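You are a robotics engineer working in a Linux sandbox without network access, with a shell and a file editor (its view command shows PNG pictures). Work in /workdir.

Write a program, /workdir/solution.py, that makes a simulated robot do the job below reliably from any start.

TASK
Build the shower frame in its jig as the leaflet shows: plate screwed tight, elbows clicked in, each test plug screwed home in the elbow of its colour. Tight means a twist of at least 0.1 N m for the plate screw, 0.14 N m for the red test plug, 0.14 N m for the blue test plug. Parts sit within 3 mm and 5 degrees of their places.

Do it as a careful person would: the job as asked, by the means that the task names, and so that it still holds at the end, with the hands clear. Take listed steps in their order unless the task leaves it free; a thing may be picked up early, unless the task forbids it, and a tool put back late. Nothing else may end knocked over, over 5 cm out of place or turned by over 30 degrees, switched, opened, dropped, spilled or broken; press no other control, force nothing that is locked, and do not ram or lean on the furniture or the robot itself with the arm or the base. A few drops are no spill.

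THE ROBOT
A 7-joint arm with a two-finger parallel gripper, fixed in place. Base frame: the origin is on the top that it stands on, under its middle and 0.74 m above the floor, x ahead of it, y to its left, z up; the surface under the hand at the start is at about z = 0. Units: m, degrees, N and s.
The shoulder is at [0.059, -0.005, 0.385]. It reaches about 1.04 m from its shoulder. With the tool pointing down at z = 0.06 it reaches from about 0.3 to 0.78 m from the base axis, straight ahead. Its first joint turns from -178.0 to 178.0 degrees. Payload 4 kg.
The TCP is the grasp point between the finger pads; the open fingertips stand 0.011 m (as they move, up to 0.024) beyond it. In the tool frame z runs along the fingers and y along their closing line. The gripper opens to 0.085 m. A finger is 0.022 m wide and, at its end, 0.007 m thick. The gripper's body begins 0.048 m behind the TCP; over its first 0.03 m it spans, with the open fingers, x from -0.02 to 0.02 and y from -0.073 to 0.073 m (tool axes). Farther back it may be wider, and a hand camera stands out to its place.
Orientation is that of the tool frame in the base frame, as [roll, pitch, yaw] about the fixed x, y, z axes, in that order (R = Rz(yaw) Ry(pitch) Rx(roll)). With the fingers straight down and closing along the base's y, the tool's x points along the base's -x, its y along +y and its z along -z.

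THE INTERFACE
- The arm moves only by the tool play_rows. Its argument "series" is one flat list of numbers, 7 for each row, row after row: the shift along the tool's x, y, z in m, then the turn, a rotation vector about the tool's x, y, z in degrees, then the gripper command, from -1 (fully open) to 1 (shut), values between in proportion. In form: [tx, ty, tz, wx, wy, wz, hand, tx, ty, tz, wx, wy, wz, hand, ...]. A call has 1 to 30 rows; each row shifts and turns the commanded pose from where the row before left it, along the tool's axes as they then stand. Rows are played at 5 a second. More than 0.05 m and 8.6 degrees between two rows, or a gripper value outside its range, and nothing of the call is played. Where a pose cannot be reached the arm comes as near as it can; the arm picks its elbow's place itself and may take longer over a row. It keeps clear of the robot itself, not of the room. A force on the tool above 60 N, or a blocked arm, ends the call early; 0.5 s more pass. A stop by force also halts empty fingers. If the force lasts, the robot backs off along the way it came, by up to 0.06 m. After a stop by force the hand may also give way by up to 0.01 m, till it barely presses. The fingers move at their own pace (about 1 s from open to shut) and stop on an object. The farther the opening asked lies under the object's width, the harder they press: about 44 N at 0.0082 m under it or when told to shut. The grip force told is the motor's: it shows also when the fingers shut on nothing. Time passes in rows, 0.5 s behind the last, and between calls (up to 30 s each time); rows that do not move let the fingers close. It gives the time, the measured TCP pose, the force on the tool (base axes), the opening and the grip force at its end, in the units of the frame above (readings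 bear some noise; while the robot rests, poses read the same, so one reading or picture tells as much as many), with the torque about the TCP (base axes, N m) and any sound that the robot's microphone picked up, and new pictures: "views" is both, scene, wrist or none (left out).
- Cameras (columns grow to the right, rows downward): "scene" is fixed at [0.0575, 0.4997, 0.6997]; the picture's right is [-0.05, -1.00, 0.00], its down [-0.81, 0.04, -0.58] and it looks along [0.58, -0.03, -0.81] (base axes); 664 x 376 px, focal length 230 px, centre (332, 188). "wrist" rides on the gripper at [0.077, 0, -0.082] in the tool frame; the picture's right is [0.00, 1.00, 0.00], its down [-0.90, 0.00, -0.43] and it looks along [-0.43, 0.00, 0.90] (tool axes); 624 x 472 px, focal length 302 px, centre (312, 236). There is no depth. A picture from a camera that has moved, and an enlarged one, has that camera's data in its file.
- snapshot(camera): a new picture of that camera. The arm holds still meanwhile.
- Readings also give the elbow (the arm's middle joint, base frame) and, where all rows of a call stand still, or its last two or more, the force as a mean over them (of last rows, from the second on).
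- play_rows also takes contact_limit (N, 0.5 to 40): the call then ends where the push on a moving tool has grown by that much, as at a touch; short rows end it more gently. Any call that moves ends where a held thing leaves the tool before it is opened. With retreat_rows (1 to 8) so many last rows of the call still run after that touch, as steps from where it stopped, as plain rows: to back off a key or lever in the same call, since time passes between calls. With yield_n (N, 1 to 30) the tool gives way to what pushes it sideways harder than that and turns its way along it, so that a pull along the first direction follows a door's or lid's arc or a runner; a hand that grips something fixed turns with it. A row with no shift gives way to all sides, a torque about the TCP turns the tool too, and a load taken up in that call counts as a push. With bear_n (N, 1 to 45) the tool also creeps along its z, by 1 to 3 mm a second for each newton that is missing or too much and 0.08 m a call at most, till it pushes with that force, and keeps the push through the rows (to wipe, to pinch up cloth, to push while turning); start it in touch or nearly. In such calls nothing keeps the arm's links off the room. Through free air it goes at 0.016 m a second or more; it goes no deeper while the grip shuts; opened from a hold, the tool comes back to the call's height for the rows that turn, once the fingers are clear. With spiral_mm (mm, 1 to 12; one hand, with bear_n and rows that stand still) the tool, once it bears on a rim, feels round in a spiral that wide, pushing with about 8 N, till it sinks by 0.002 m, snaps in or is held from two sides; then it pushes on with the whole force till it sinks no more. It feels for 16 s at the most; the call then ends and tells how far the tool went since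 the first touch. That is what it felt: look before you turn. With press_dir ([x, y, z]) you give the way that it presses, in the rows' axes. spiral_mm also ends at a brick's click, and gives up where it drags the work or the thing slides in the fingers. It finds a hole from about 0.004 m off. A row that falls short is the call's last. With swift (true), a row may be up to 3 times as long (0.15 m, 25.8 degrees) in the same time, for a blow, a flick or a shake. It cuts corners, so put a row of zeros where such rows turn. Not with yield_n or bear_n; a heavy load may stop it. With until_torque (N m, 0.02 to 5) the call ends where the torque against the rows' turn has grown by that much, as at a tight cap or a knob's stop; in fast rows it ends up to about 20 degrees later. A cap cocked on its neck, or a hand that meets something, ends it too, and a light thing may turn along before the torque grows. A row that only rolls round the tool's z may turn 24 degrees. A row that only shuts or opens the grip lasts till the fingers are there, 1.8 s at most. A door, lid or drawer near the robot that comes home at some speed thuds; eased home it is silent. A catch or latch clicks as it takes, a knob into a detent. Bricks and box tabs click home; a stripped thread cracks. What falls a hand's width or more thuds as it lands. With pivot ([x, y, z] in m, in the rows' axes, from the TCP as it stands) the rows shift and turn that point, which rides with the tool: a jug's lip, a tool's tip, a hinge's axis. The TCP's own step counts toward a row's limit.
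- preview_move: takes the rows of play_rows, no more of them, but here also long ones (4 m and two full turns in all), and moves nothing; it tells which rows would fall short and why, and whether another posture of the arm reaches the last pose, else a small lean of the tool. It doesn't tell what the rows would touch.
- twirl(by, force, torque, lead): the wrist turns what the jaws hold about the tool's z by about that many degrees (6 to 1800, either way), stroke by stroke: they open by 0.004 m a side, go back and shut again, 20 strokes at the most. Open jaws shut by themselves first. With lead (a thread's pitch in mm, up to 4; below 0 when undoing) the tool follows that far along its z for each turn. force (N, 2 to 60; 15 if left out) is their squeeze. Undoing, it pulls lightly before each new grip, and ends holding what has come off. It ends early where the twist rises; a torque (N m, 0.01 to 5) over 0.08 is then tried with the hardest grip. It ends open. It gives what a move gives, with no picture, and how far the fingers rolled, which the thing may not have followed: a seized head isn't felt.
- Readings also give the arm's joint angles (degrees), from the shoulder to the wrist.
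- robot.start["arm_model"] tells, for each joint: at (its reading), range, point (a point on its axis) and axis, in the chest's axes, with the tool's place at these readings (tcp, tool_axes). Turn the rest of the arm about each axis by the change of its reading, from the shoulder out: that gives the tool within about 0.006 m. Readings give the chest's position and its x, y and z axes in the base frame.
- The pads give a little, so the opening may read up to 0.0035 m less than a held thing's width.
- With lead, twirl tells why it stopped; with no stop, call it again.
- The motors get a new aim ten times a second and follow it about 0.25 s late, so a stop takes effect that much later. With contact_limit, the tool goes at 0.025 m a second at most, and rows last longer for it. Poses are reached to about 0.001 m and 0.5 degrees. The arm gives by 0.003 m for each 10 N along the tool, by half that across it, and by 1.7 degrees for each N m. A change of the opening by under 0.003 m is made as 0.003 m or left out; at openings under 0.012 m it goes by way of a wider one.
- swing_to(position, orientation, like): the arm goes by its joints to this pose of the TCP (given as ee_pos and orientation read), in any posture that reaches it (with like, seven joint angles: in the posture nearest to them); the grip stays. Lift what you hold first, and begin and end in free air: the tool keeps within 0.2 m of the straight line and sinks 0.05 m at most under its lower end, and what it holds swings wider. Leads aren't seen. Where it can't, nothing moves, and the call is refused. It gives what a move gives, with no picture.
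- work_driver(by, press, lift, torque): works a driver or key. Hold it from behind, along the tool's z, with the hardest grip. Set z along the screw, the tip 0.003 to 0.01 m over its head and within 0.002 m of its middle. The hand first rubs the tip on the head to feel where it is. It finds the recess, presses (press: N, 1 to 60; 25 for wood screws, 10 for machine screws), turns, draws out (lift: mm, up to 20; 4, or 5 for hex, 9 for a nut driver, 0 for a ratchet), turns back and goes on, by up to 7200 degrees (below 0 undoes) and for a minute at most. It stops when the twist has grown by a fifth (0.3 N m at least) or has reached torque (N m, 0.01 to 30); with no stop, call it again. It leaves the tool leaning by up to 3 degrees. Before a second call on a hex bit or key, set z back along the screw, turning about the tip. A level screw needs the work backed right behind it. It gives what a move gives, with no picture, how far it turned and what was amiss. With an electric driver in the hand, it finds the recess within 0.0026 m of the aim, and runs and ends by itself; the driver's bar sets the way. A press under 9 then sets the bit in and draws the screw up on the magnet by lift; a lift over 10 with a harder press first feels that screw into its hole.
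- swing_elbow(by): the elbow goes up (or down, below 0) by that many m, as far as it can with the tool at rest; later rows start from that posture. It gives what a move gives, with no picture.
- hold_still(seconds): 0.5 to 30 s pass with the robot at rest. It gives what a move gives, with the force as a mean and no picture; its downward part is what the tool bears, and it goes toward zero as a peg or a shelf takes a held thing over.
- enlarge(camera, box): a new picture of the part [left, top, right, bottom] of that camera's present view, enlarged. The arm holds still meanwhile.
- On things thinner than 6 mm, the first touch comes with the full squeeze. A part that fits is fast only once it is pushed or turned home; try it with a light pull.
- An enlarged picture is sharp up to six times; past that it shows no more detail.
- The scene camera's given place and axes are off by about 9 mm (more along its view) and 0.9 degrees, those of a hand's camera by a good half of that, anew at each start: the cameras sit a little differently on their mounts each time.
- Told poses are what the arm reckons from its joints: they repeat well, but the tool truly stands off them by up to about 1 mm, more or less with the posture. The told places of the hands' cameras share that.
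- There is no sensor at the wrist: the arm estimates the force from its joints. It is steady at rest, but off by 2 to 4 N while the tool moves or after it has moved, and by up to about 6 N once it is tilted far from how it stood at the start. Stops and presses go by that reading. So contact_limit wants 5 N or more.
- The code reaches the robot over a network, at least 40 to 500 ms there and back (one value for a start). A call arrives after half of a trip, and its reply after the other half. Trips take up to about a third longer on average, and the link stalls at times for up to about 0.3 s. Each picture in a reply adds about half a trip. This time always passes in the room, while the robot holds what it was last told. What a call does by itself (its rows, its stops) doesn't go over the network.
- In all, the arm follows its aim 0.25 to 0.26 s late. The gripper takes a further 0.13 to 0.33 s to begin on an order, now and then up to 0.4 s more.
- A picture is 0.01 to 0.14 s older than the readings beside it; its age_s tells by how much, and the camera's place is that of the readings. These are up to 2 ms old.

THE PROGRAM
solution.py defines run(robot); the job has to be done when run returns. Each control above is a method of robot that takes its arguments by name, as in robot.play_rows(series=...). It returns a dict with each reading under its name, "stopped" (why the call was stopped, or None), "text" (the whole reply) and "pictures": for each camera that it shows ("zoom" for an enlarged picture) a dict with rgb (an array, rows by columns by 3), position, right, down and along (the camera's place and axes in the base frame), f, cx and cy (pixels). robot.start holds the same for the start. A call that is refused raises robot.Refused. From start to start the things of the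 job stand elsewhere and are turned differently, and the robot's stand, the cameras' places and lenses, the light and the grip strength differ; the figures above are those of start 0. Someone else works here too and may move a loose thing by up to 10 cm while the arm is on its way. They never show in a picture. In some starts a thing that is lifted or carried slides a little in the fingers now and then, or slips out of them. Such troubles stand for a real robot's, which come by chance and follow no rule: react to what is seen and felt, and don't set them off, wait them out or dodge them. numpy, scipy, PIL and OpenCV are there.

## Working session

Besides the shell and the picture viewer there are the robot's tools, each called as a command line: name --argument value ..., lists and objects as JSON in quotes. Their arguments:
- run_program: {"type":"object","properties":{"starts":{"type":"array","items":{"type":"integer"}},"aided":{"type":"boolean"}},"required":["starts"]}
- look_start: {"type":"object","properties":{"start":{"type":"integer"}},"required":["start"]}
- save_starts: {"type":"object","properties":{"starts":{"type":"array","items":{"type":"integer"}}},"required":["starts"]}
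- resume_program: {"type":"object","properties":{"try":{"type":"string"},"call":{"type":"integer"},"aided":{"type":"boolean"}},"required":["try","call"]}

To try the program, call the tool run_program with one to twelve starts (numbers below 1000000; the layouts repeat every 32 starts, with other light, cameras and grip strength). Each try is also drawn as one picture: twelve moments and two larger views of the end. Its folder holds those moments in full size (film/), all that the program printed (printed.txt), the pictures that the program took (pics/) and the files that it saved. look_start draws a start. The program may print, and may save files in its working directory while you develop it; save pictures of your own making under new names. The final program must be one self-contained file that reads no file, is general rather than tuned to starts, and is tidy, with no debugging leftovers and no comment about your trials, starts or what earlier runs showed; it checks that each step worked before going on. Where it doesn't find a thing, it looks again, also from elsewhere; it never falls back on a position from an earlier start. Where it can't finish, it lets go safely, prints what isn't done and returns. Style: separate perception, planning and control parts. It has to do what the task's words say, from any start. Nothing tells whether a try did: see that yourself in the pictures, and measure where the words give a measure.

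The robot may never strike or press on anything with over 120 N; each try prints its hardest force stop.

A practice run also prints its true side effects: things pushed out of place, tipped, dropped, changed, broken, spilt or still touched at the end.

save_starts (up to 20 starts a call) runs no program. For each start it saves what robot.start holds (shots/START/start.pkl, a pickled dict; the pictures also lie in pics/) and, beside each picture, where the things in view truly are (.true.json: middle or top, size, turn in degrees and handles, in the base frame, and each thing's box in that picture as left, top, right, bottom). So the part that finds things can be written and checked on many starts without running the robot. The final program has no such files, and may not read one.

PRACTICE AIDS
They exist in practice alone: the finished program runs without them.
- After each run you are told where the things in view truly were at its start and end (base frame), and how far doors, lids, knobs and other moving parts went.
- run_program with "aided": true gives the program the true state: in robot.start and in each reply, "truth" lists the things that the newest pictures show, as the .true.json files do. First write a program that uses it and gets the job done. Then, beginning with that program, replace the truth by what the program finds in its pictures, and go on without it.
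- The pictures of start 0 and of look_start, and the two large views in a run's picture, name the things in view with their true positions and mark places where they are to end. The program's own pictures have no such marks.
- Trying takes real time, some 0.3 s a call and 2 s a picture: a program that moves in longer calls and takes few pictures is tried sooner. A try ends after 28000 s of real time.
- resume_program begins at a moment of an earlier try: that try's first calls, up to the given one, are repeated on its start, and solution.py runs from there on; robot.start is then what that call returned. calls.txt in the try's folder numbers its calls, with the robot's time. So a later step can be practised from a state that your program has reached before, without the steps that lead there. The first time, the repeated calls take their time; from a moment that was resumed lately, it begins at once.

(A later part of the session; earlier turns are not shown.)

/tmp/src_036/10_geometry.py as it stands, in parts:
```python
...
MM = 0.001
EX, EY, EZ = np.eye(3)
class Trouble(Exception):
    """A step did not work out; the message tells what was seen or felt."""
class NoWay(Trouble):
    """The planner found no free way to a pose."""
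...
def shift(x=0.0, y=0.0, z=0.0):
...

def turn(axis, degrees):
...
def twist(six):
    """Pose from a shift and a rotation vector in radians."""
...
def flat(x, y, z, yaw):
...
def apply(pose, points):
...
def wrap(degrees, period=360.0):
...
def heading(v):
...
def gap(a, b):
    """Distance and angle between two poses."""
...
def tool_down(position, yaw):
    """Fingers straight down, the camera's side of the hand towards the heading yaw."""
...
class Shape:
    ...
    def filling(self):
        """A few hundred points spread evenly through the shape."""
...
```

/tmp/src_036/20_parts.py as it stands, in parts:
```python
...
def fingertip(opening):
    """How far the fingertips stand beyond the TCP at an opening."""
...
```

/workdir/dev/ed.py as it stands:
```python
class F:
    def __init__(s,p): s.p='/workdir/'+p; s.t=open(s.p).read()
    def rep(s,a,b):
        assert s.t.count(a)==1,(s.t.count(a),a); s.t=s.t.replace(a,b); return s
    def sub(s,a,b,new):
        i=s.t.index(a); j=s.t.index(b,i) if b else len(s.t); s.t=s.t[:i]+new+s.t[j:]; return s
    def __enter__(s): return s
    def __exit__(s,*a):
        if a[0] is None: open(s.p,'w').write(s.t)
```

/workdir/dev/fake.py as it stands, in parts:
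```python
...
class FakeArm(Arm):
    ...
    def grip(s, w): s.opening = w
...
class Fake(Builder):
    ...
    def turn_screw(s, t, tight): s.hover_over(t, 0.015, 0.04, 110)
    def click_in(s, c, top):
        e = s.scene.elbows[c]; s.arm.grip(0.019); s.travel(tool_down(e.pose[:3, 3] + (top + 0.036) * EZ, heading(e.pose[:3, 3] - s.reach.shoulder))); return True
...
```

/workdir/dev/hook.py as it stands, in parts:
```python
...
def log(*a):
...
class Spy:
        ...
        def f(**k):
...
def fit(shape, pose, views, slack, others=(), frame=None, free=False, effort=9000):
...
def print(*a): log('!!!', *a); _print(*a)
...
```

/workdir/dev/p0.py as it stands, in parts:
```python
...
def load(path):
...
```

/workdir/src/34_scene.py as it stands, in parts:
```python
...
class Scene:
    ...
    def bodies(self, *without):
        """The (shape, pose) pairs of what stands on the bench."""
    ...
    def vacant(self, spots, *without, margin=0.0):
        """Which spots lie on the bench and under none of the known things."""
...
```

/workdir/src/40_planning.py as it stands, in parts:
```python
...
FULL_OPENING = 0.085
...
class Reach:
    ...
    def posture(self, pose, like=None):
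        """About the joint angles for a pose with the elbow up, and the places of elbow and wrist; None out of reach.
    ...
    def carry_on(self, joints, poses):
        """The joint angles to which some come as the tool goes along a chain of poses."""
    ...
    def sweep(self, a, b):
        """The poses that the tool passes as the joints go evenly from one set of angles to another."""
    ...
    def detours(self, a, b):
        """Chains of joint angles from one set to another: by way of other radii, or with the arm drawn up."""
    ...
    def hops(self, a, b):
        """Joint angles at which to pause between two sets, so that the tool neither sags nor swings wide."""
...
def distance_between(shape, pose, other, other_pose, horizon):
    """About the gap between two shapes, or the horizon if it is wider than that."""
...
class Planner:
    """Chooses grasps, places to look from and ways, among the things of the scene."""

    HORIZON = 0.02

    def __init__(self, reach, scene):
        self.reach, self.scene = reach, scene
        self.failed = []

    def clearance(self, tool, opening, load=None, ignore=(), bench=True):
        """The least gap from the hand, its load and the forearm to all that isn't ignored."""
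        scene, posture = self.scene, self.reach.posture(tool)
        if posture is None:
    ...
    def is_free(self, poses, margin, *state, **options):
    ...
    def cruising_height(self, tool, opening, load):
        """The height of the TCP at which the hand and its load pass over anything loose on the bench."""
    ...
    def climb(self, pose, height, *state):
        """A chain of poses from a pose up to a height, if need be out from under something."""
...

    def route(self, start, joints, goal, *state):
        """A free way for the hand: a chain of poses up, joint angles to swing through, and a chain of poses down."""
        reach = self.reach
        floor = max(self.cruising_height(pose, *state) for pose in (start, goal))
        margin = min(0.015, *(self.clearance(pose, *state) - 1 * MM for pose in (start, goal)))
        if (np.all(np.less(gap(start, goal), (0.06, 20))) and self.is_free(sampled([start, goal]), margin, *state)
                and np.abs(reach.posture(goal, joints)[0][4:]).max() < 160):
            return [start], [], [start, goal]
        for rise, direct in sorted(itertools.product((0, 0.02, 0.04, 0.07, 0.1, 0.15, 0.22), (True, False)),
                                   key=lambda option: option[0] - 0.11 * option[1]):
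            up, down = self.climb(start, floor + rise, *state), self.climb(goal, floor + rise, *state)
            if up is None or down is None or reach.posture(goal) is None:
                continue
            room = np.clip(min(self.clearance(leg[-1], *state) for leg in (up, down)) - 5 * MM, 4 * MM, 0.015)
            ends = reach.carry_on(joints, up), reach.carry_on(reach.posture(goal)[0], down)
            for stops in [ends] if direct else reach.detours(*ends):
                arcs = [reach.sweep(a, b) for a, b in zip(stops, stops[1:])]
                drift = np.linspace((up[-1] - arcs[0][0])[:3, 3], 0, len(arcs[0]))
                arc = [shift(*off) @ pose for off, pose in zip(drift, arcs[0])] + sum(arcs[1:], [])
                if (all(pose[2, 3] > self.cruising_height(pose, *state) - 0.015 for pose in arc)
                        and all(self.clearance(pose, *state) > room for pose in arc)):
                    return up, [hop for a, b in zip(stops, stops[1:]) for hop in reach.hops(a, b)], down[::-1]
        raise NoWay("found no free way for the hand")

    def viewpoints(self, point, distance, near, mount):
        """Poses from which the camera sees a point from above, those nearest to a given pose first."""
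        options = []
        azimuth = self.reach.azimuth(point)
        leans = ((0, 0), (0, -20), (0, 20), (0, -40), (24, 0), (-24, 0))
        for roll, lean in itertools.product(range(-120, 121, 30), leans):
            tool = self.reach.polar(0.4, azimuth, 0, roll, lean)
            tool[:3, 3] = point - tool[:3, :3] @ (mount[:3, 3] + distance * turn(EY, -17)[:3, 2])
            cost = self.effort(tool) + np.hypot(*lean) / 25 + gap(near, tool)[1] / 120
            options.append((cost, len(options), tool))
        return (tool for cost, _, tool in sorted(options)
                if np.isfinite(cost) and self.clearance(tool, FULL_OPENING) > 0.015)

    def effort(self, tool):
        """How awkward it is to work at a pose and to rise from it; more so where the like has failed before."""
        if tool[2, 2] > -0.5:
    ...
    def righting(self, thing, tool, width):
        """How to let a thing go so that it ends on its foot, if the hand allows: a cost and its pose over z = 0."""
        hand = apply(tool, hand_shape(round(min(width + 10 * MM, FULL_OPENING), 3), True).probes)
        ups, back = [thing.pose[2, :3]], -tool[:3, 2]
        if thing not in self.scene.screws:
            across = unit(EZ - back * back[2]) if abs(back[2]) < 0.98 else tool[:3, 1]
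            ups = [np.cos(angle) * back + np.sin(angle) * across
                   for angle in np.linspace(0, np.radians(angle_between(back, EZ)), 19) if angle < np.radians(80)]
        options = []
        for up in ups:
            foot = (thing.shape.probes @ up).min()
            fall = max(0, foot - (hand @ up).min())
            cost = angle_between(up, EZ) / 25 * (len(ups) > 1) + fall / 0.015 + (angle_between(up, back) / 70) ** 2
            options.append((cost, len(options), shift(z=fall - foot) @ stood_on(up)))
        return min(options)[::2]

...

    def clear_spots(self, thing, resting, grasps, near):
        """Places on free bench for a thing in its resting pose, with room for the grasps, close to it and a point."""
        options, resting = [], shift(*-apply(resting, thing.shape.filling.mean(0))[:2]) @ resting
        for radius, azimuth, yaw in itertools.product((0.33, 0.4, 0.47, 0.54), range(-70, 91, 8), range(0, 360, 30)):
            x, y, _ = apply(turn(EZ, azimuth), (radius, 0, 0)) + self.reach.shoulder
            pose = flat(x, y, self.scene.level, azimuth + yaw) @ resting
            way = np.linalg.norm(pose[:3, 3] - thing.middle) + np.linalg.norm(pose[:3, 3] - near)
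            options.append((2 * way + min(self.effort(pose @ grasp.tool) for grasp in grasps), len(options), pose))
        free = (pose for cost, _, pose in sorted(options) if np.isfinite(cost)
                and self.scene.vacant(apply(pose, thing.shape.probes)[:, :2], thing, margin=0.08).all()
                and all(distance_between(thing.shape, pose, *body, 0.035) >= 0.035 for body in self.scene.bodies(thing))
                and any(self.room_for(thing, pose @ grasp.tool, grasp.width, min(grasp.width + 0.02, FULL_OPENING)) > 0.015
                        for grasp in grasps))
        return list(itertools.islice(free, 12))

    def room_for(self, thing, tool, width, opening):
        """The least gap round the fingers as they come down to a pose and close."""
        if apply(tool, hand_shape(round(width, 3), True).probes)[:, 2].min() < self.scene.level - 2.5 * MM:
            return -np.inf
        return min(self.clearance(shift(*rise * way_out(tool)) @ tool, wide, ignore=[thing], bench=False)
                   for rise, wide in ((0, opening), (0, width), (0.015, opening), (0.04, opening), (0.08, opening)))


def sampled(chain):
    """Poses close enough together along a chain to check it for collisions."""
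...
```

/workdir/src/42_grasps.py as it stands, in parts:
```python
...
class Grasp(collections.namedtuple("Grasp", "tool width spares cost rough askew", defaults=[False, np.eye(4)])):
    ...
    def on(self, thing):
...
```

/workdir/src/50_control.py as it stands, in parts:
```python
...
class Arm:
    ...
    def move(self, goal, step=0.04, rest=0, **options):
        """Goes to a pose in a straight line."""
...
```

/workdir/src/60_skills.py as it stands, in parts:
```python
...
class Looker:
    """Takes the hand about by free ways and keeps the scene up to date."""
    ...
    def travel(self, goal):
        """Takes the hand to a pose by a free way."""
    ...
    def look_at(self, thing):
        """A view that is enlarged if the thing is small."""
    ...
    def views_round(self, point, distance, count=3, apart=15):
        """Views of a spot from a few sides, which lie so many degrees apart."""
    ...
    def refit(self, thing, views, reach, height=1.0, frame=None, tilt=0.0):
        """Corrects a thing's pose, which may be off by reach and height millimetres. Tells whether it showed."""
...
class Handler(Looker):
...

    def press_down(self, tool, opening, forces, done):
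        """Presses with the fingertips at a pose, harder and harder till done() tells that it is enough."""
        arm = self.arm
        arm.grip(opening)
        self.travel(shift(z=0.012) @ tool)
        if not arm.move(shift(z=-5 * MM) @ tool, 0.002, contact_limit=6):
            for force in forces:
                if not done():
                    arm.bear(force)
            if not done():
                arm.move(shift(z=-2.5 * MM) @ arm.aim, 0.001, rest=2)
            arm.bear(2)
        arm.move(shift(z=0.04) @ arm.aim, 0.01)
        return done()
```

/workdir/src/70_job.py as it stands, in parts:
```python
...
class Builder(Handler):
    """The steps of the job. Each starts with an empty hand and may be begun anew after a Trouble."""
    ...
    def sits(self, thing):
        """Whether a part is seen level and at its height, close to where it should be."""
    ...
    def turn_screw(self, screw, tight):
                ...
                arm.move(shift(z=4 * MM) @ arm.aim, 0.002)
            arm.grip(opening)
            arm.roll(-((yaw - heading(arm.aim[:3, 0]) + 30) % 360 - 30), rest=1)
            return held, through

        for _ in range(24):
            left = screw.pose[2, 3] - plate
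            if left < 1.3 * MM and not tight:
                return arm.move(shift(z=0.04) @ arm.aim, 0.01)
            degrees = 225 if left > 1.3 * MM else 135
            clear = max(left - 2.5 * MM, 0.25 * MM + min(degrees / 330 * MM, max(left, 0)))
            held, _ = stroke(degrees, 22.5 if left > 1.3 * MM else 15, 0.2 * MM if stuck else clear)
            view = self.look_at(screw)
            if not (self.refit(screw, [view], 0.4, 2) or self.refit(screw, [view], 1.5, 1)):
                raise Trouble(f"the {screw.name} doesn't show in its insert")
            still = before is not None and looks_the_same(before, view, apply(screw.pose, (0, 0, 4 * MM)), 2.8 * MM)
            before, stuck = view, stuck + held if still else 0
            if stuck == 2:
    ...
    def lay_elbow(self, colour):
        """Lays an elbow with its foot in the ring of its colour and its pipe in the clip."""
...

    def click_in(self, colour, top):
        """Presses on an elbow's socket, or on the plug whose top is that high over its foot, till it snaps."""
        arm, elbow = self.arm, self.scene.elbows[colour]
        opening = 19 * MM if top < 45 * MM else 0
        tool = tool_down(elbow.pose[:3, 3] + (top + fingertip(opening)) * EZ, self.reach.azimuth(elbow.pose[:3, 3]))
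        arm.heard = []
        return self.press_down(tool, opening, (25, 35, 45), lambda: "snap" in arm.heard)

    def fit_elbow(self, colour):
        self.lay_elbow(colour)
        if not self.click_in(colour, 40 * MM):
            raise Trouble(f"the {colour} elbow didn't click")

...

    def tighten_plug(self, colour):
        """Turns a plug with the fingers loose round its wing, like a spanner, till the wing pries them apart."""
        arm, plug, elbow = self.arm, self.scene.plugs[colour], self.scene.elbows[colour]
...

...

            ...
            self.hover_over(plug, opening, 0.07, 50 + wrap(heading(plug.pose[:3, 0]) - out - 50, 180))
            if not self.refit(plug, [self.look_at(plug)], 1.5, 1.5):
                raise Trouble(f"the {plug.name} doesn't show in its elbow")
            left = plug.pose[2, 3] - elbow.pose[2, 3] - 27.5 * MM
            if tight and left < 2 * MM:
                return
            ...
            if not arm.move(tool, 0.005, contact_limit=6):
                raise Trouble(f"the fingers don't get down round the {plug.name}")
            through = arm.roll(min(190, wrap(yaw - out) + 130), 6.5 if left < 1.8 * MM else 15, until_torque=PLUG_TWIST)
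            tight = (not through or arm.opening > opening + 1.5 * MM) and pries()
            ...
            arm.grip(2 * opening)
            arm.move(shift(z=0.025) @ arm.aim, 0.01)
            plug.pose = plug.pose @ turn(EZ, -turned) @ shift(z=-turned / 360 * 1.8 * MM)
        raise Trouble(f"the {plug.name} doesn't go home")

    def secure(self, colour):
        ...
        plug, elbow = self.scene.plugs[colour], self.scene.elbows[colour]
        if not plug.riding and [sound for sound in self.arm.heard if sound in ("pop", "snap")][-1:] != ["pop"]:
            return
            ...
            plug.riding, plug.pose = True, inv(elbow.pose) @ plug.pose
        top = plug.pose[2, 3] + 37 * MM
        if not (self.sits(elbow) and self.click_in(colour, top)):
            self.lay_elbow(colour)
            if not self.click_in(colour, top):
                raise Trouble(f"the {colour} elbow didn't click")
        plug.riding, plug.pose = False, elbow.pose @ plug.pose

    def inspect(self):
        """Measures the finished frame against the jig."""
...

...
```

```bash
cd /workdir/dev; cat > /tmp/e.py <<'E'
from ed import F
with F('src/40_planning.py') as f:
    f.rep("    HORIZON = 0.02\n", "    HORIZON, SWING_ROOM = 0.025, 0.02\n")
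    f.sub('    def route(self', '    def viewpoints', '''    def route(self, start, joints, goal, *state):
        """A free way for the hand: a chain of poses up, joint angles to swing through, and a chain of poses on.

        Swings are less exact than rows, so a narrow way is given as poses throughout.
        """
        reach = self.reach
        floor = max(self.cruising_height(pose, *state) for pose in (start, goal))
        margin = min(0.015, *(self.clearance(pose, *state) - 1 * MM for pose in (start, goal)))
        if (np.all(np.less(gap(start, goal), (0.06, 20))) and self.is_free(sampled([start, goal]), margin, *state)
                and np.abs(reach.posture(goal, joints)[0][4:]).max() < 160):
            return [start], [], [start, goal]
        narrow, needed = None, 4 * MM
        for rise, direct in sorted(itertools.product((0, 0.02, 0.04, 0.07, 0.1, 0.15, 0.22), (True, False)),
                                   key=lambda option: option[0] - 0.11 * option[1]):
            up, down = self.climb(start, floor + rise, *state), self.climb(goal, floor + rise, *state)
            if up is None or down is None or reach.posture(goal) is None:
                continue
            ends = reach.carry_on(joints, up), reach.carry_on(reach.posture(goal)[0], down)
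            for stops in [ends] if direct else reach.detours(*ends):
                arcs = [reach.sweep(a, b) for a, b in zip(stops, stops[1:])]
                drift = np.linspace((up[-1] - arcs[0][0])[:3, 3], 0, len(arcs[0]))
                arc = [shift(*off) @ pose for off, pose in zip(drift, arcs[0])] + sum(arcs[1:], [])
                room = self.room_along(arc, needed, *state)
                if room >= self.SWING_ROOM:
                    return up, [hop for a, b in zip(stops, stops[1:]) for hop in reach.hops(a, b)], down[::-1]
                if room >= needed:
                    narrow, needed = (up, [], up[-1:] + arc[1:-1] + down[::-1]), min(room + 4 * MM, self.SWING_ROOM)
        if narrow is None:
            raise NoWay("found no free way for the hand")
        return narrow

    def room_along(self, poses, needed, *state):
        """The least clearance along a way at cruising height; 0 if it sinks under that or lacks what is needed."""
        if any(pose[2, 3] < self.cruising_height(pose, *state) - 0.015 for pose in poses):
            return 0
        gaps = list(itertools.takewhile(lambda room: room >= needed, (self.clearance(pose, *state) for pose in poses)))
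        return min(gaps) if len(gaps) == len(poses) else 0

''')
    f.rep("if angle < np.radians(80)]", "if angle < np.radians(56)]")
    f.sub('    def clear_spots(self', '    def room_for', '''    def clear_spots(self, thing, resting, grasps, near):
        """Places on free bench for a thing in its resting pose, with room for the grasps, close to it and a point."""
        scene, options = self.scene, []
        resting = shift(*-apply(resting, thing.shape.filling.mean(0))[:2]) @ resting
        spots = np.array([thing.middle] + [apply(turn(EZ, azimuth), (radius, 0, 0)) + self.reach.shoulder
                                           for radius in np.arange(0.28, 0.66, 0.06)
                                           for azimuth in np.arange(-100, 110, 3.2 / radius)])[:, :2]
        for spot, yaw in itertools.product(spots[scene.vacant(spots, thing, margin=0.05)], range(0, 360, 30)):
            pose = flat(*spot, scene.level, self.reach.azimuth(np.r_[spot, 0]) + yaw) @ resting
            way = np.linalg.norm(pose[:3, 3] - thing.middle) + np.linalg.norm(pose[:3, 3] - near)
            options.append((2 * way + min(self.effort(pose @ grasp.tool) for grasp in grasps), len(options), pose))
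        for room in (0.035, 0.02, 0.008):
            free = (pose for cost, _, pose in sorted(options) if cost < 0.14 / room
                    and scene.vacant(apply(pose, thing.shape.probes)[:, :2], thing, margin=0.02 + room).all()
                    and all(distance_between(thing.shape, pose, *body, room) >= room for body in scene.bodies(thing))
                    and any(self.room_for(thing, pose @ grasp.tool, grasp.width, min(grasp.width + 0.02, FULL_OPENING))
                            > 0.45 * room for grasp in grasps))
            free = list(itertools.islice(free, 12))
            if free:
                break
        return free

''')
with F('src/70_job.py') as f:
    f.sub('    def click_in(self', '    def fit_elbow', '''    def click_in(self, colour):
        """Presses on an elbow's socket, or on the flange of the plug that is in it, till it snaps."""
        arm, elbow, plug = self.arm, self.scene.elbows[colour], self.scene.plugs[colour]
        yaw, top, opening = self.reach.azimuth(elbow.pose[:3, 3]), elbow.pose[:3, 3] + 40 * MM * EZ, 19 * MM
        if plug.riding:
            yaw += wrap(heading((elbow.pose @ plug.pose)[:3, 0]) - yaw, 180)
            top = apply(elbow.pose @ plug.pose, (0, 0, 16.5 * MM))
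        arm.heard = []
        return self.press_down(tool_down(top + fingertip(opening) * EZ, yaw), opening, 0.045 if plug.riding else 0.012,
                               lambda: "snap" in arm.heard)

''')
    f.rep("if not self.click_in(colour, 40 * MM):", "if not self.click_in(colour):")
    f.rep('''        top = plug.pose[2, 3] + 37 * MM
        if not (self.sits(elbow) and self.click_in(colour, top)):
            self.lay_elbow(colour)
            if not self.click_in(colour, top):
                raise Trouble(f"the {colour} elbow didn't click")
''','''        if not (self.sits(elbow) and self.click_in(colour)):
            self.fit_elbow(colour)
''')
with F('src/60_skills.py') as f:
    f.rep("def press_down(self, tool, opening, forces, done):", "def press_down(self, tool, opening, height, done):")
    f.rep('''"""Presses with the fingertips at a pose, harder and harder till done() tells that it is enough."""''',
          '''"""Comes down from a height and presses with the fingertips, harder and harder till done() is true."""''')
    f.rep("self.travel(shift(z=0.012) @ tool)\n        if not arm.move(shift(z=-5 * MM) @ tool, 0.002, contact_limit=6):\n            for force in forces:",
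          "self.travel(shift(z=height) @ tool)\n        if not arm.move(shift(z=-5 * MM) @ tool, 0.002, contact_limit=6):\n            for force in (25, 35, 45):")
    f.rep("        arm.move(shift(z=0.04) @ arm.aim, 0.01)\n        return done()", "        arm.move(shift(z=0.03 + height) @ arm.aim, 0.01)\n        return done()")
with F('dev/fake.py') as f:
    f.rep("def click_in(s, c, top):", "def click_in(s, c, top=0.04):")
E
PYTHONPATH=. python /tmp/e.py; cd ..; cat dev/S.py; dev/L 039_start141 16 | tail -60 | cut -c1-230 | head -70
```

```text
import glob,pickle,time,sys,json
exec(''.join(open(f).read() for f in sorted(glob.glob('/workdir/src/*.py'))))
from mont import mont
np.set_printoptions(suppress=True,linewidth=170,precision=2)
def survey_of(path,cache={}):
    import os
    cam=Camera(); V=[View(p,T,w,cam) for p,T,w in pickle.load(open(path+'/survey.pkl','rb'))]
    if os.path.exists(path+'/cal.pkl'): cam.mount,z=pickle.load(open(path+'/cal.pkl','rb'))
    else: z=cam.calibrate(V); pickle.dump((cam.mount,z),open(path+'/cal.pkl','wb'))
    return V,z
def overlay(v,items,others=(),free=False):
    im=np.ascontiguousarray(v.rgb.copy())
    for sh,pose in items:
        eye=apply(inv(pose),v.pose[:3,3]); P,T=sh.outline_from(eye); P=apply(pose,P[~sh.hides(eye,P)])
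        uv=v.project(P)[0]; ok=v.shows(P,others) if not free else np.all((uv>3)&(uv<v.size-4),1)
        for p in uv[ok]: im[int(round(p[1])),int(round(p[0]))]=(0,255,0); im[int(round(p[1])),int(round(p[0]))+1]=(0,255,0)
    return im
def truth(n):
    T=[]
    for c in ('scene','wrist'):
        for t in json.load(open(f'/workdir/shots/{n%32}/pics/000_{c}.true.json'))['things']:
            if not any(t['name']==u['name'] and t['centre']==u['centre'] for u in T): T.append(t)
    return T
def load_fit(run,k):
    name,p0,p1,vs,mount,slack,frame,poses=pickle.load(open(glob.glob(f'/workdir/runs/{run}*/fit{k:03d}.pkl')[0],'rb'))
    cam=Camera(); cam.mount=mount; sc=Scene(); by={t.name:t for t in sc.things}
    for n,p in poses.items(): by[n].pose=p
    V=[View(p,T,w,cam,l and Load(by[l[0]],l[1],w)) for p,T,w,l in vs]
    return by.get(name),p0,p1,V,sc
def grid(ims,cols,w=400,path='/tmp/a.png'):
    from PIL import Image
    ims=[cv2.resize(im,(w,int(w*0.756)),interpolation=cv2.INTER_AREA) for im in ims]
    while len(ims)%cols: ims.append(ims[0]*0)
    Image.fromarray(np.vstack([np.hstack(ims[i:i+cols]) for i in range(0,len(ims),cols)])).save(path)
def load_state(run,i):
    st=pickle.load(open(glob.glob(f'/workdir/runs/{run}*/state{i:02d}.pkl')[0],'rb'))
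    sc=Scene(); by={t.name:t for t in sc.things}
    for n,p,ip in st['things']: by[n].pose=p
    sc.studs=[by[n] for n in st['studs']]
    sc.__dict__.update(st['scene']); r=Reach.__new__(Reach); r.__dict__.update(st['reach'])
    return st,sc,Planner(r,sc)
!!! red test plug tight: the red elbow didn't click
  #1108 p 1  t2291.0 [357.6,240.0,212.4] [179.9,0.1,38.8] F[0.8,0.5,1.7] w85.2 g0
  #1109 swing_to 0 {'like': [48,13,0,122,0,45,0]} t2292.6 [272.8,235.0,265.2] [179.8,-0.3,47.8] F[-0.1,-0.6,2.3] w85.2 g0
  #1111 swing_to 0 {'like': [17,23,0,116,-25,56,17]} t2295.4 [320.5,193.6,251.8] [-159.0,11.9,20.1] F[-0.4,-1.4,2.1] w85.2 g0
 fit230 refit red elbow s0.58 n844 (358.1 239.9 81.5 y179.94 t0.8) d[-0.42  0.14 -0.63][ 0.84  0.1  -0.15]
  #1113 p 1  t2298.2 [320.9,193.6,251.9] [-159.1,11.8,20.2] F[-0.1,-1.2,2.0] w0.0 g36
  #1114 swing_to 0 {'like': [39,29,0,116,0,34,0]} t2300.5 [358.5,240.0,182.2] [179.9,0.2,38.9] F[-1.0,-1.0,0.4] w0.0 g36
  #1115 p 11 {cl6} t2303.2 [358.2,240.3,171.9] [179.9,0.1,38.9] F[-1.1,-1.9,2.6] w0.0 g39 stopped in row 9: contact
  #1116 p 7 {'bear_n': 25} t2305.4 [358.4,240.5,171.6] [179.9,0.0,38.9] F[-5.0,-4.1,24.7] w0.0 g39
  #1117 p 7 {'bear_n': 35} t2307.6 [358.6,240.6,171.5] [180.0,0.0,38.9] F[-7.0,-6.0,35.9] w0.0 g39
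  #1118 p 7 {'bear_n': 45} t2309.8 [358.7,240.8,171.5] [180.0,0.0,38.9] F[-8.6,-7.2,44.9] w0.0 g39
  #1119 p 7  t2312.0 [358.7,240.9,171.4] [180.0,0.0,38.9] F[-9.7,-8.5,51.9] w0.0 g39
  #1120 p 7 {'bear_n': 2} t2314.2 [358.2,240.1,171.9] [179.9,0.1,38.9] F[-0.9,-2.0,2.2] w0.0 g36
  #1121 p 7  t2316.3 [358.0,239.7,213.0] [179.9,0.1,38.9] F[0.0,0.3,2.6] w0.0 g35
  #1122 p 1  t2318.7 [358.0,239.7,212.6] [179.9,0.1,38.9] F[0.1,0.2,2.5] w85.2 g0
  #1123 swing_to 0 {'like': [44,18,0,121,0,40,0]} t2320.1 [300.5,234.6,235.6] [179.9,0.1,44.2] F[-1.1,0.2,1.8] w85.2 g0
  #1125 swing_to 0 {'like': [45,19,0,121,0,41,-61]} t2324.6 [298.6,242.8,235.3] [-179.9,0.1,-15.5] F[0.2,0.0,2.6] w85.2 g0
 fit231 refit mixer plate s0.71 n1249 (356.9 165.4 78.1 y-90.01 t0.0) d[0.29 0.12 0.  ][0.   0.   0.04]
 fit232 refit clip noggin s0.80 n1095 (235.8 165.1 46.2 y90.00 t0.0) d[-0.35  0.05  0.  ][ 0.    0.   -0.02]
  #1127 swing_to 0 {'like': [45,8,0,111,0,62,-57]} t2327.2 [294.5,236.3,342.7] [179.8,-0.2,-12.4] F[-0.9,-0.5,1.0] w85.2 g0
 round screw stand s0.00 n0
  #1129 swing_to 0 {'like': [46,15,0,120,0,45,-46]} t2329.7 [291.6,239.1,257.4] [-179.9,0.0,-0.1] F[-0.4,-1.5,1.9] w85.2 g0
 fit234 refit red elbow s0.58 n383 (357.4 239.8 79.9 y-179.98 t0.0) d[ 0.63  0.14 -2.15][0.   0.   0.08]
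  #1131 p 1  t2332.0 [291.6,239.5,257.7] [-179.9,0.0,-0.1] F[-0.2,-1.2,2.1] w34.8 g0
  #1132 swing_to 0 {'like': [49,28,0,130,0,22,-49]} t2334.2 [267.0,240.0,154.6] [-180.0,0.0,-0.1] F[1.5,0.4,2.9] w34.8 g0
 fit235 refit red elbow s0.58 n350 (357.5 240.9 80.1 y-179.72 t0.0) d[-0.1  -1.14  0.17][0.   0.   0.26]
  #1134 p 4  t2336.3 [267.6,241.0,155.1] [-179.9,0.0,0.4] F[0.6,-0.2,2.3] w34.8 g0
  #1135 p 12 {cl9} t2339.5 [267.2,240.2,108.0] [-180.0,0.0,0.4] F[-1.0,1.0,1.4] w34.8 g0
  #1136 p 1  t2341.1 [267.3,240.2,108.3] [-179.9,0.0,0.4] F[-1.2,1.2,3.1] w14.8 g49
  #1137 p 5  t2342.9 [267.5,240.3,120.0] [-180.0,0.0,0.4] F[-0.8,0.5,-0.8] w14.8 g49
 fit236 weigh red elbow s0.50 n205 d[-0.42 -0.13  2.52][-0.23  1.13  0.11]
  #1139 p 5  t2345.4 [267.0,239.7,139.9] [179.9,1.2,0.0] F[-0.9,-0.2,-1.3] w14.8 g49
 fit237 weigh red elbow s0.53 n203 d[-0.21  0.29  0.55][ 0.37  0.19 -0.04]
  #1141 p 6  t2348.0 [266.7,240.2,122.8] [179.9,1.1,0.1] F[-0.4,0.2,0.8] w14.8 g49
  #1142 p 11 {cl10} t2351.0 [267.2,240.1,108.7] [-179.8,0.8,0.1] F[-0.8,0.7,5.3] w14.8 g49
  #1143 p 1  t2352.8 [267.1,240.1,109.0] [-179.8,0.9,0.1] F[-0.5,0.8,1.6] w24.4 g0
  #1144 p 6  t2354.8 [266.7,239.7,156.6] [-179.6,1.4,0.1] F[-0.1,0.1,1.7] w24.8 g0
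  #1145 p 1  t2356.8 [266.8,239.8,156.6] [-179.6,1.4,0.1] F[-0.1,0.0,1.7] w85.2 g0
  #1146 swing_to 0 {'like': [49,13,0,121,0,46,-61]} t2359.0 [269.9,241.4,264.8] [179.9,0.0,-12.0] F[0.5,0.7,1.7] w85.2 g0
  #1148 swing_to 0 {'like': [47,13,0,121,0,46,61]} t2366.5 [277.8,235.4,264.8] [179.9,-0.1,107.9] F[-0.3,0.2,2.3] w85.2 g0
 fit238 refit red elbow s0.59 n820 (357.7 239.9 83.5 y-179.87 t2.4) d[-0.82  0.47  1.41][ 2.22  1.02 -0.02]
  #1150 p 1  t2369.3 [278.1,235.3,264.8] [179.9,0.0,107.9] F[-0.4,-0.4,2.2] w0.0 g39
  #1151 swing_to 0 {'like': [39,29,0,117,0,34,0]} t2373.4 [358.1,240.5,182.7] [179.7,0.1,38.9] F[-0.3,1.2,1.8] w0.0 g39
  #1152 p 11 {cl6} t2376.1 [358.3,240.4,173.5] [179.7,-0.1,39.0] F[0.1,0.1,3.7] w0.0 g39 stopped in row 9: contact
  #1153 p 7 {'bear_n': 25} t2378.3 [358.9,241.0,172.5] [-179.9,-0.1,39.1] F[-2.2,-2.0,24.8] w0.0 g39
  #1154 p 7 {'bear_n': 35} t2380.5 [359.3,242.0,172.4] [-179.8,-0.1,39.1] F[-5.2,-1.7,36.0] w0.0 g39
  #1155 p 7 {'bear_n': 45} t2382.6 [359.9,240.6,171.7] [-179.9,-0.1,39.0] F[-6.5,-6.1,45.8] w0.0 g39
  #1156 p 7  t2384.8 [360.0,240.7,171.6] [-179.9,-0.1,39.1] F[-7.3,-6.8,50.3] w0.0 g39
  #1157 p 7 {'bear_n': 2} t2387.1 [358.0,239.9,173.1] [-179.9,0.1,39.0] F[-0.7,0.3,2.5] w0.0 g39
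  #1158 p 7  t2389.3 [357.8,239.9,213.0] [-179.9,0.1,39.0] F[-0.2,0.2,1.1] w0.0 g40
!!! red test plug tight: the red elbow didn't click
  truth housed stud [0.296,0.301,0.047] 180.0 t0; housed stud [0.296,0.031,0.047] 0.0 t0; drilled noggin [0.357,0.166,0.062] 90.0 t0; clip noggin [0.236,0.165,0.075] 90.0 t0; mixer plate [0.358,0.165,0.087] -90.0 t0; plate screw [
Traceback (most recent call last):
  File "solution.py",line 2441,in run
    if not ok: raise Trouble('GAVE UP ' + name)
               ^^^^^^^^^^^^^^^^^^^^^^^^^^^^^^^^
<run_path>.Trouble: GAVE UP red test plug tight

!!! <run_path>.Trouble: GAVE UP red test plug tight
```

```bash
cd /workdir; cat > dev/drill.py <<'E'
# ---- development only: lets go of parts, well tilted, on their way; the screws and the tightening are left out
_hop = Looker.hop; PLAN = {}
def hop(s, joints):
    if not PLAN:
        rng = np.random.default_rng(int(np.asarray(s.first_picture['rgb'], np.int64).sum())); sc = s.scene
        pick = lambda ts: ts[rng.integers(len(ts))]
        parts = {pick(sc.studs): 42, pick(list(sc.elbows.values())): 35, sc.plugs['red']: 25, sc.plugs['blue']: 10, pick([sc.plate, sc.clip_noggin, sc.drilled_noggin]): 5}
        PLAN.update({t.name: (rng.uniform(0, 1), rng.normal(0, 1, 3) * (5, 10, 5) + (pick((-a, a)), 0, 0)) for t, a in parts.items()}, done=None)
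        log('PLAN', list(PLAN))
    if s.load and PLAN.get(s.load.thing.name):
        share, tilt = PLAN[s.load.thing.name]; PLAN[s.load.thing.name] = None; arm = s.arm
        _hop(s, arm.joints + share * (joints - arm.joints))
        for goal in [shift(z=z) @ arm.aim @ twist([0, 0, 0, *np.radians(tilt * k)]) for z in (0.005, 0.02) for k in (1, -1)]:
            if s.planner.is_free(sampled([arm.aim, goal]), 0.005, arm.opening, s.load): arm.move(goal, 0.02); break
        else: tilt = tilt * 0
        print('DROP', s.load.thing.name, arm.pose[:3, 3], tilt.round()); arm.grip(min(0.085, arm.opening + 0.03)); arm.grip(0)
        return False
    return _hop(s, joints)
Looker.hop = hop
_steps = Builder.steps
Builder.steps = lambda s: [(n, f if i not in (6, 7, 8, 9, 11, 12, 16, 18, 19) else (lambda: None)) for i, (n, f) in enumerate(_steps(s))]
E
cd dev; (python t18.py $(cat /tmp/L | tr ' ' '\n' | head -16) > /tmp/f1.txt 2>&1 &) ; python t18.py $(cat /tmp/L | tr ' ' '\n' | tail -n +17) > /tmp/f2.txt 2>&1; sleep 20; cat /tmp/f1.txt /tmp/f2.txt | cut -c1-200
```

```text
036_start118
036_start119
036_start120
   6 first plate screw in its insert cpu28 rows291 sw48 ['lift c0.0 e0.2', 'down t79', 'lift c0.0 e0.0', 'lift c0.0 e0.0']
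   7 second plate screw in its insert cpu28 rows253 sw58 ['lift c0.0 e0.0', 'down t79', 'lift c0.0 e0.0', 'lift c0.0 e0.0']
036_start121
036_start122
036_start123
036_start124
   7 second plate screw in its insert cpu28 rows307 sw63 ['lift c1.5 e0.0', 'down t79', 'lift c0.0 e0.2', 'lift c0.0 e0.0']
036_start125
   6 first plate screw in its insert cpu30 rows302 sw54 ['lift c2.9 e0.0', 'down t79', 'lift c0.0 e0.2', 'lift c0.0 e0.0']
036_start126
036_start127
```

```bash
cd /workdir; python - <<'E'
import pickle
st=pickle.load(open('runs/039_start141/state99.pkl','rb')); st['i']=16; pickle.dump(st,open('runs/039_start141/state98.pkl','wb'))
E
python dev/build.py dev/hook.py @039_start141:98
```

```text
try 039_start141 call 1158
```

resume_program --try "039_start141" --call 1158 --aided true

```text
start 141: the program ran to its end; ended at 3192 s after 331 calls; force stops 0; side effects: none; picture: runs/040_start141/film.png
truly, at the start (base frame, m): housed stud middle [0.293, 0.672, 0.032], turned -37.0 degrees; housed stud middle [0.312, -0.037, 0.032], turned 179.0 degrees; drilled noggin middle [0.253, 0.525, 0.016], turned -6.0 degrees; clip noggin middle [0.267, 0.392, 0.029], turned 0.0 degrees; mixer plate middle [0.484, 0.211, 0.01], turned -84.0 degrees; red elbow tail middle [0.238, -0.224, 0.02], turned -96.0 degrees; red test plug middle [0.529, -0.097, 0.019], turned 113.0 degrees; blue elbow tail middle [0.203, -0.132, 0.02], turned -108.0 degrees; blue test plug middle [0.37, -0.162, 0.019], turned 170.0 degrees; leaflet middle [0.634, 0.165, 0.133], turned -90.0 degrees
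truly, at the end (base frame, m): housed stud middle [0.296, 0.301, 0.047], turned -180.0 degrees; housed stud middle [0.296, 0.031, 0.047], turned 0.0 degrees; drilled noggin middle [0.357, 0.166, 0.062], turned 90.0 degrees; clip noggin middle [0.237, 0.166, 0.075], turned 90.0 degrees; mixer plate middle [0.358, 0.166, 0.087], turned -90.0 degrees; plate screw middle [0.357, 0.141, 0.075], turned -124.0 degrees; red elbow tail middle [0.277, 0.241, 0.101], turned -90.0 degrees; red test plug middle [0.358, 0.241, 0.129], turned -32.0 degrees; plate screw middle [0.357, 0.191, 0.075], turned 29.0 degrees; blue elbow tail middle [0.277, 0.091, 0.101], turned -90.0 degrees; blue test plug middle [0.37, -0.162, 0.019], turned 170.0 degrees; leaflet middle [0.634, 0.165, 0.133], turned -90.0 degrees
red test plug tight: the red elbow has left the fingers
red test plug tight: the red elbow didn't click
red test plug tight: the red elbow has left the fingers
red test plug tight: the red elbow has left the fingers
red test plug tight: the red elbow didn't click
red test plug tight: the red elbow didn't click
red test plug tight: the red elbow didn't click
<run_path>.Trouble: GAVE UP red test plug tight
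```

```bash
cd /workdir; dev/L 040_start141 16 c1235 | cut -c1-200 | head -90
```

```text
=== 16 red test plug tight (call 1158,cpu 2)
  #1159 p 1  t2391.5 [357.9,239.9,212.4] [-179.9,0.1,39.0] F[-0.4,0.1,0.9] w85.2 g0
  #1160 swing_to 0 {'like': [48,13,0,122,0,45,0]} t2393.2 [273.0,235.2,265.1] [-179.9,-0.2,47.9] F[-0.9,0.9,2.6] w85.2 g0
  #1162 swing_to 0 {'like': [17,23,0,116,-25,56,17]} t2396.0 [320.6,193.0,252.0] [-159.0,11.8,20.2] F[-0.5,-0.1,0.7] w85.2 g0
 fit1 refit red elbow s0.58 n841 (357.8 240.3 81.6 y-179.80 t1.8) d[-0.12 -0.36 -0.51][1.81 0.25 0.07]
  #1164 p 1  t2398.6 [320.7,193.0,252.1] [-159.0,11.7,20.2] F[-0.6,-0.1,0.7] w19.6 g0
  #1165 swing_to 0 {'like': [39,28,0,116,0,36,-70]} t2404.0 [358.5,240.1,195.1] [179.8,0.1,-30.6] F[-0.7,-0.8,2.8] w19.6 g0
  #1166 p 28 {cl6} t2408.0 [358.0,240.7,172.1] [180.0,0.1,-30.9] F[0.5,-0.3,2.3] w19.2 g0 stopped in row 16: contact
  #1167 p 7 {'bear_n': 25} t2410.2 [358.3,241.0,171.7] [-179.8,0.2,-30.8] F[-2.9,-2.9,25.1] w17.5 g6
  #1168 p 7 {'bear_n': 35} t2412.4 [358.4,241.0,171.7] [-179.8,0.2,-30.8] F[-4.8,-4.4,35.8] w17.5 g6
  #1169 p 7 {'bear_n': 45} t2414.6 [358.6,241.1,171.6] [-179.7,0.2,-30.8] F[-6.3,-5.8,44.8] w17.5 g7
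  #1170 p 7  t2416.8 [358.8,241.3,171.5] [-179.8,0.3,-30.8] F[-7.5,-6.8,51.7] w17.5 g8
  #1171 p 7 {'bear_n': 2} t2418.5 [358.4,240.6,172.1] [-179.8,0.1,-30.8] F[0.3,0.0,1.8] w19.2 g0 stopped in row 5: the held thing left the tool; the commanded pose is now the measured one
  #1172 p 10  t2421.3 [358.4,240.3,247.4] [-179.8,0.1,-30.8] F[0.2,-0.6,0.6] w19.2 g0
  #1173 p 1  t2423.3 [358.5,240.4,247.4] [-179.8,0.1,-30.8] F[0.2,-0.5,0.6] w85.2 g0
  #1174 swing_to 0 {'like': [45,19,0,121,0,41,-61]} t2424.7 [298.6,242.7,235.3] [180.0,-0.3,-15.9] F[0.3,-1.0,1.6] w85.2 g0
  #1176 swing_to 0 {'like': [44,18,0,121,0,40,0]} t2429.2 [301.2,234.1,235.1] [-180.0,0.1,44.1] F[-1.7,-1.4,2.6] w85.2 g0
 fit2 refit mixer plate s0.55 n1260 (357.7 165.4 78.1 y-90.41 t0.0) d[-0.   0.8  0. ][ 0.    0.   -0.39]
 fit3 refit clip noggin s0.69 n1092 (236.3 165.0 46.2 y90.08 t0.0) d[-0.17 -0.5   0.  ][0.   0.   0.08]
  #1178 swing_to 0 {'like': [48,9,0,109,0,62,0]} t2431.9 [288.9,252.8,342.2] [180.0,-0.2,47.9] F[-0.9,-0.1,1.6] w85.2 g0
 round screw stand s0.83 n260
  #1180 swing_to 0 {'like': [46,15,0,120,0,45,-46]} t2435.9 [291.4,239.7,257.8] [-180.0,-0.1,0.0] F[-0.6,0.6,1.9] w85.2 g0
 fit5 refit red elbow s0.55 n374 (357.7 240.9 80.3 y-179.97 t0.0) d[ 0.12 -0.56 -1.83][ 0.    0.   -0.17]
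  #1182 p 1  t2438.3 [291.4,239.7,257.7] [179.9,0.0,0.0] F[-0.7,0.5,2.0] w34.8 g0
  #1183 swing_to 0 {'like': [49,28,0,130,0,22,-49]} t2440.5 [267.5,241.0,154.3] [179.9,0.0,0.1] F[-0.9,0.2,0.4] w34.8 g0
 fit6 refit red elbow s0.56 n352 (357.3 241.1 80.5 y-179.74 t0.0) d[ 0.41 -0.26  0.21][0.   0.   0.23]
  #1185 p 4  t2442.6 [268.0,241.2,155.7] [-180.0,-0.1,0.0] F[-0.7,0.4,0.6] w34.8 g0
  #1186 p 4  t2444.2 [266.8,240.5,155.4] [-180.0,-0.1,0.0] F[-0.5,-0.3,0.3] w34.8 g0
  #1187 p 12 {cl9} t2447.3 [266.7,240.6,108.6] [179.9,0.0,0.5] F[1.0,-0.7,1.9] w34.8 g0
  #1188 p 1  t2449.1 [266.6,240.4,108.7] [179.9,0.0,0.4] F[1.0,-1.2,2.7] w14.8 g49
  #1189 p 5  t2450.9 [267.0,240.1,120.5] [179.9,0.0,0.5] F[-0.8,-1.4,0.2] w14.8 g49
 fit7 weigh red elbow s0.51 n206 d[-0.99  0.12  3.09][-0.19  1.24  0.01]
  #1191 p 5  t2453.4 [267.0,239.7,139.8] [179.8,1.0,0.6] F[-0.9,0.5,1.3] w0.0 g28 stopped in row 5: the held thing left the tool; the commanded pose is now the measured one
!!! red test plug tight: the red elbow has left the fingers
  #1192 p 1  t2454.8 [266.9,239.7,139.6] [179.7,1.0,0.6] F[-0.9,0.4,1.1] w14.8 g0
  #1193 p 7  t2457.0 [267.0,239.9,180.7] [179.8,1.0,0.6] F[-1.8,1.0,1.1] w14.8 g0
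  #1194 p 1  t2458.9 [267.0,239.8,180.3] [179.7,1.0,0.6] F[-1.7,1.0,1.1] w85.2 g0
  #1195 p 6  t2461.0 [272.1,241.3,183.3] [179.9,0.0,-12.2] F[-1.1,-0.4,1.5] w85.2 g0
  #1197 swing_to 0 {'like': [47,24,0,128,0,28,61]} t2468.3 [279.6,234.9,183.2] [179.9,0.0,107.7] F[-2.2,-0.2,0.9] w85.2 g0
 fit8 refit red elbow s0.14 n121 (361.5 242.1 -0.6 y-179.43 t0.3) d[-3.24 -1.51 -1.51][-0.02  0.06  0.1 ]
  #1199 swing_to 0 {'like': [43,19,0,120,0,41,61]} t2470.5 [311.0,231.7,235.6] [179.7,-0.1,104.2] F[-0.1,0.1,0.8] w85.2 g0
  #1201 swing_to 0 {'like': [44,18,0,121,0,40,0]} t2475.0 [302.7,234.4,235.1] [180.0,0.0,44.0] F[-0.4,0.9,1.7] w85.2 g0
 fit9 refit mixer plate s0.55 n1511 (357.0 165.6 78.1 y-89.95 t0.0) d[-0.16 -0.67  0.  ][0.   0.   0.45]
 fit10 refit clip noggin s0.66 n1091 (236.1 164.8 46.2 y89.97 t0.0) d[-0.2   0.15  0.  ][ 0.    0.   -0.11]
 hunt red elbow (358.2 240.6 0.9 y-179.53 t0.3)
  #1203 swing_to 0 {'like': [48,14,0,114,0,52,0]} t2477.2 [295.2,259.3,289.8] [179.9,-0.3,47.9] F[-1.2,-0.4,1.0] w85.2 g0
  #1205 swing_to 0 {'like': [44,13,0,116,0,51,-56]} t2481.4 [302.7,233.8,289.2] [-179.9,-0.1,-12.4] F[-0.8,-0.4,1.6] w85.2 g0
  #1207 swing_to 0 {'like': [52,13,0,116,0,51,56]} t2488.5 [269.8,265.5,289.5] [179.9,0.1,107.5] F[-0.8,-1.0,2.4] w85.2 g0
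  #1209 swing_to 0 {'like': [48,40,0,79,0,81,0]} t2492.8 [355.8,326.8,264.0] [-179.9,20.0,47.7] F[-1.1,0.8,2.1] w85.2 g0
  guess hunt01 [0.28 0.24] 0.25
   -> [0.27 0.24 0.1 ] cpu 1
  #1211 swing_to 0 {'like': [49,11,0,119,0,50,0]} t2498.8 [273.4,240.9,287.3] [-179.8,0.0,48.5] F[0.7,0.6,1.4] w85.2 g0
  #1213 swing_to 0 {'like': [16,22,0,113,-23,61,17]} t2501.7 [332.7,188.2,270.3] [-159.2,11.8,20.8] F[0.1,-0.7,0.2] w85.2 g0
  #1215 swing_to 0 {'like': [81,22,0,113,23,61,-17]} t2506.0 [213.5,293.8,270.7] [158.7,11.7,76.3] F[-0.5,-0.1,2.1] w85.2 g0
  #1217 swing_to 0 {'like': [48,10,0,119,0,50,-120]} t2512.7 [271.6,236.5,287.8] [179.8,0.2,-71.2] F[0.3,0.2,0.3] w85.2 g0
  #1219 swing_to 0 {'like': [49,10,0,119,0,50,119]} t2526.1 [268.2,240.5,287.4] [179.9,0.2,168.3] F[-0.2,0.4,1.3] w85.2 g0
  search_anyhow hunt02 [0.27 0.24] 0.17880000000000001
   -> True cpu 10
  truth red elbow tail [0.276,0.24,0.101] -90.0 t1; blue elbow tail [0.276,0.09,0.101] -90.0 t0;
 found (357.5 239.8 83.0 y-179.89 t1.9) middle [276.21 240.21 101.91]
  #1221 swing_to 0 {'like': [51,7,0,112,0,61,87]} t2538.8 [263.8,252.7,342.2] [180.0,-0.1,138.0] F[-0.3,0.3,1.0] w85.2 g0
 round screw stand s0.86 n260
  #1223 swing_to 0 {'like': [48,16,0,119,2,46,-50]} t2547.4 [288.7,244.9,257.8] [178.3,-0.7,0.1] F[-0.3,-0.3,2.6] w85.2 g0
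 fit12 refit red elbow s0.56 n430 (357.0 240.1 82.5 y-179.72 t1.9) d[ 0.48 -0.32 -0.46][-0.    0.01  0.18]
  #1225 p 1  t2550.0 [288.8,244.8,257.9] [178.3,-0.7,0.1] F[-0.4,-0.3,2.7] w35.6 g0
  #1226 swing_to 0 {'like': [51,28,0,129,4,24,-55]} t2552.1 [266.8,242.3,158.6] [178.3,-0.7,0.1] F[0.4,-0.8,1.7] w35.6 g0
 fit13 refit red elbow s0.55 n371 (357.1 240.4 82.8 y-179.73 t1.9) d[-0.12 -0.28  0.31][ 0.   -0.   -0.02]
  #1228 p 4  t2554.2 [266.8,242.2,158.4] [178.4,-0.7,0.1] F[0.5,-0.9,1.9] w35.6 g0
  #1229 p 12 {cl9} t2557.4 [266.5,240.6,110.0] [178.3,-0.7,0.1] F[-0.8,0.2,2.2] w35.6 g0
  #1230 p 1  t2559.2 [266.4,240.4,110.1] [178.3,-0.7,0.5] F[-1.4,0.1,1.5] w14.8 g49
  #1231 p 5  t2560.9 [266.4,240.5,121.1] [178.3,-0.6,0.6] F[0.4,-0.5,-1.1] w14.8 g48
 fit14 weigh red elbow s0.52 n207 d[-0.21 -0.06  0.68][-0.65  0.34  0.08]
  #1233 p 5  t2563.3 [266.0,239.8,140.7] [179.4,0.3,0.6] F[0.2,0.3,-1.5] w14.8 g49
 fit15 weigh red elbow s0.54 n206 d[-0.13 -0.08  0.13][-0.05  0.03  0.09]
```

```bash
cd /workdir/dev; cat > /tmp/e.py <<'E'
from ed import F
with F('src/70_job.py') as f:
    f.rep('''            yaw += wrap(heading((elbow.pose @ plug.pose)[:3, 0]) - yaw, 180)
            top = apply(elbow.pose @ plug.pose, (0, 0, 16.5 * MM))
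''','''            self.find_plug(colour)
            yaw, top = yaw + wrap(heading(plug.pose[:3, 0]) - yaw, 180), plug.pose[:3, 3] + 16.5 * MM * EZ
''')
    f.rep('''    def tighten_plug(self, colour):
''','''    def find_plug(self, colour):
        """Sees how a plug stands in its elbow, whichever way it is turned."""
        plug, elbow = self.scene.plugs[colour], self.scene.elbows[colour]
        views = self.views_round(elbow.pose[:3, 3] + 0.05 * EZ, 0.19, 2)
        found = max((fit(plug.shape, shift(z=30 * MM) @ elbow.pose @ turn(EZ, spin), views, (2 * MM, 2 * MM, 3 * MM, 0, 0, 14),
                         self.scene.bodies(plug)) for spin in plug.spins), key=lambda found: found.merit)
        if found.merit < plug.sure:
            raise Trouble(f"the {plug.name} doesn't show in its elbow")
        plug.pose = flat(*found.pose[:3, 3], heading(found.pose[:3, 0]))

    def tighten_plug(self, colour):
''')
    f.rep('''            if not self.refit(plug, [self.look_at(plug)], 1.5, 1.5):
                raise Trouble(f"the {plug.name} doesn't show in its elbow")
''','''            if not self.refit(plug, [self.look_at(plug)], 1.5, 1.5):
                self.find_plug(colour)
                continue
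''')
    f.rep('''                raise Trouble(f"the fingers don't get down round the {plug.name}")
''','''                arm.move(shift(z=0.025) @ arm.aim, 0.01)
                self.find_plug(colour)
                continue
''')
    f.sub('''        if not plug.riding and [sound''','    def inspect','''        plug.riding |= [sound for sound in self.arm.heard if sound in ("pop", "snap")][-1:] == ["pop"]
        if plug.riding and not (self.sits(elbow) and self.click_in(colour)):
            self.fit_elbow(colour)
        plug.riding = False

''')
E
PYTHONPATH=. python /tmp/e.py; cd ..; python dev/build.py dev/hook.py @039_start141:98 STOP=17
```

```text
try 039_start141 call 1158
```

resume_program --try "039_start141" --call 1158 --aided true

```text
start 141: the program ran to its end; ended at 3293 s after 415 calls; force stops 0; side effects: none; picture: runs/041_start141/film.png
truly, at the start (base frame, m): housed stud middle [0.293, 0.672, 0.032], turned -37.0 degrees; housed stud middle [0.312, -0.037, 0.032], turned 179.0 degrees; drilled noggin middle [0.253, 0.525, 0.016], turned -6.0 degrees; clip noggin middle [0.267, 0.392, 0.029], turned 0.0 degrees; mixer plate middle [0.484, 0.211, 0.01], turned -84.0 degrees; red elbow tail middle [0.238, -0.224, 0.02], turned -96.0 degrees; red test plug middle [0.529, -0.097, 0.019], turned 113.0 degrees; blue elbow tail middle [0.203, -0.132, 0.02], turned -108.0 degrees; blue test plug middle [0.37, -0.162, 0.019], turned 170.0 degrees; leaflet middle [0.634, 0.165, 0.133], turned -90.0 degrees
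truly, at the end (base frame, m): housed stud middle [0.296, 0.301, 0.047], turned 180.0 degrees; housed stud middle [0.296, 0.031, 0.047], turned 0.0 degrees; drilled noggin middle [0.357, 0.166, 0.062], turned 90.0 degrees; clip noggin middle [0.236, 0.166, 0.075], turned 90.0 degrees; mixer plate middle [0.358, 0.166, 0.087], turned -90.0 degrees; plate screw middle [0.357, 0.141, 0.075], turned -124.0 degrees; red elbow tail middle [0.278, 0.241, 0.101], turned -90.0 degrees; red test plug middle [0.359, 0.241, 0.13], turned -1.0 degrees; plate screw middle [0.357, 0.191, 0.075], turned 29.0 degrees; blue elbow tail middle [0.277, 0.091, 0.101], turned -90.0 degrees; blue test plug middle [0.37, -0.162, 0.019], turned 170.0 degrees; leaflet middle [0.634, 0.165, 0.133], turned -90.0 degrees
red test plug tight: the red elbow didn't click
red test plug tight: the red elbow didn't click
red test plug tight: the red elbow didn't click
red test plug tight: the red elbow didn't click
red test plug tight: the red elbow didn't click
red test plug tight: the red elbow didn't click
red test plug tight: the red elbow didn't click
<run_path>.Trouble: GAVE UP red test plug tight
```

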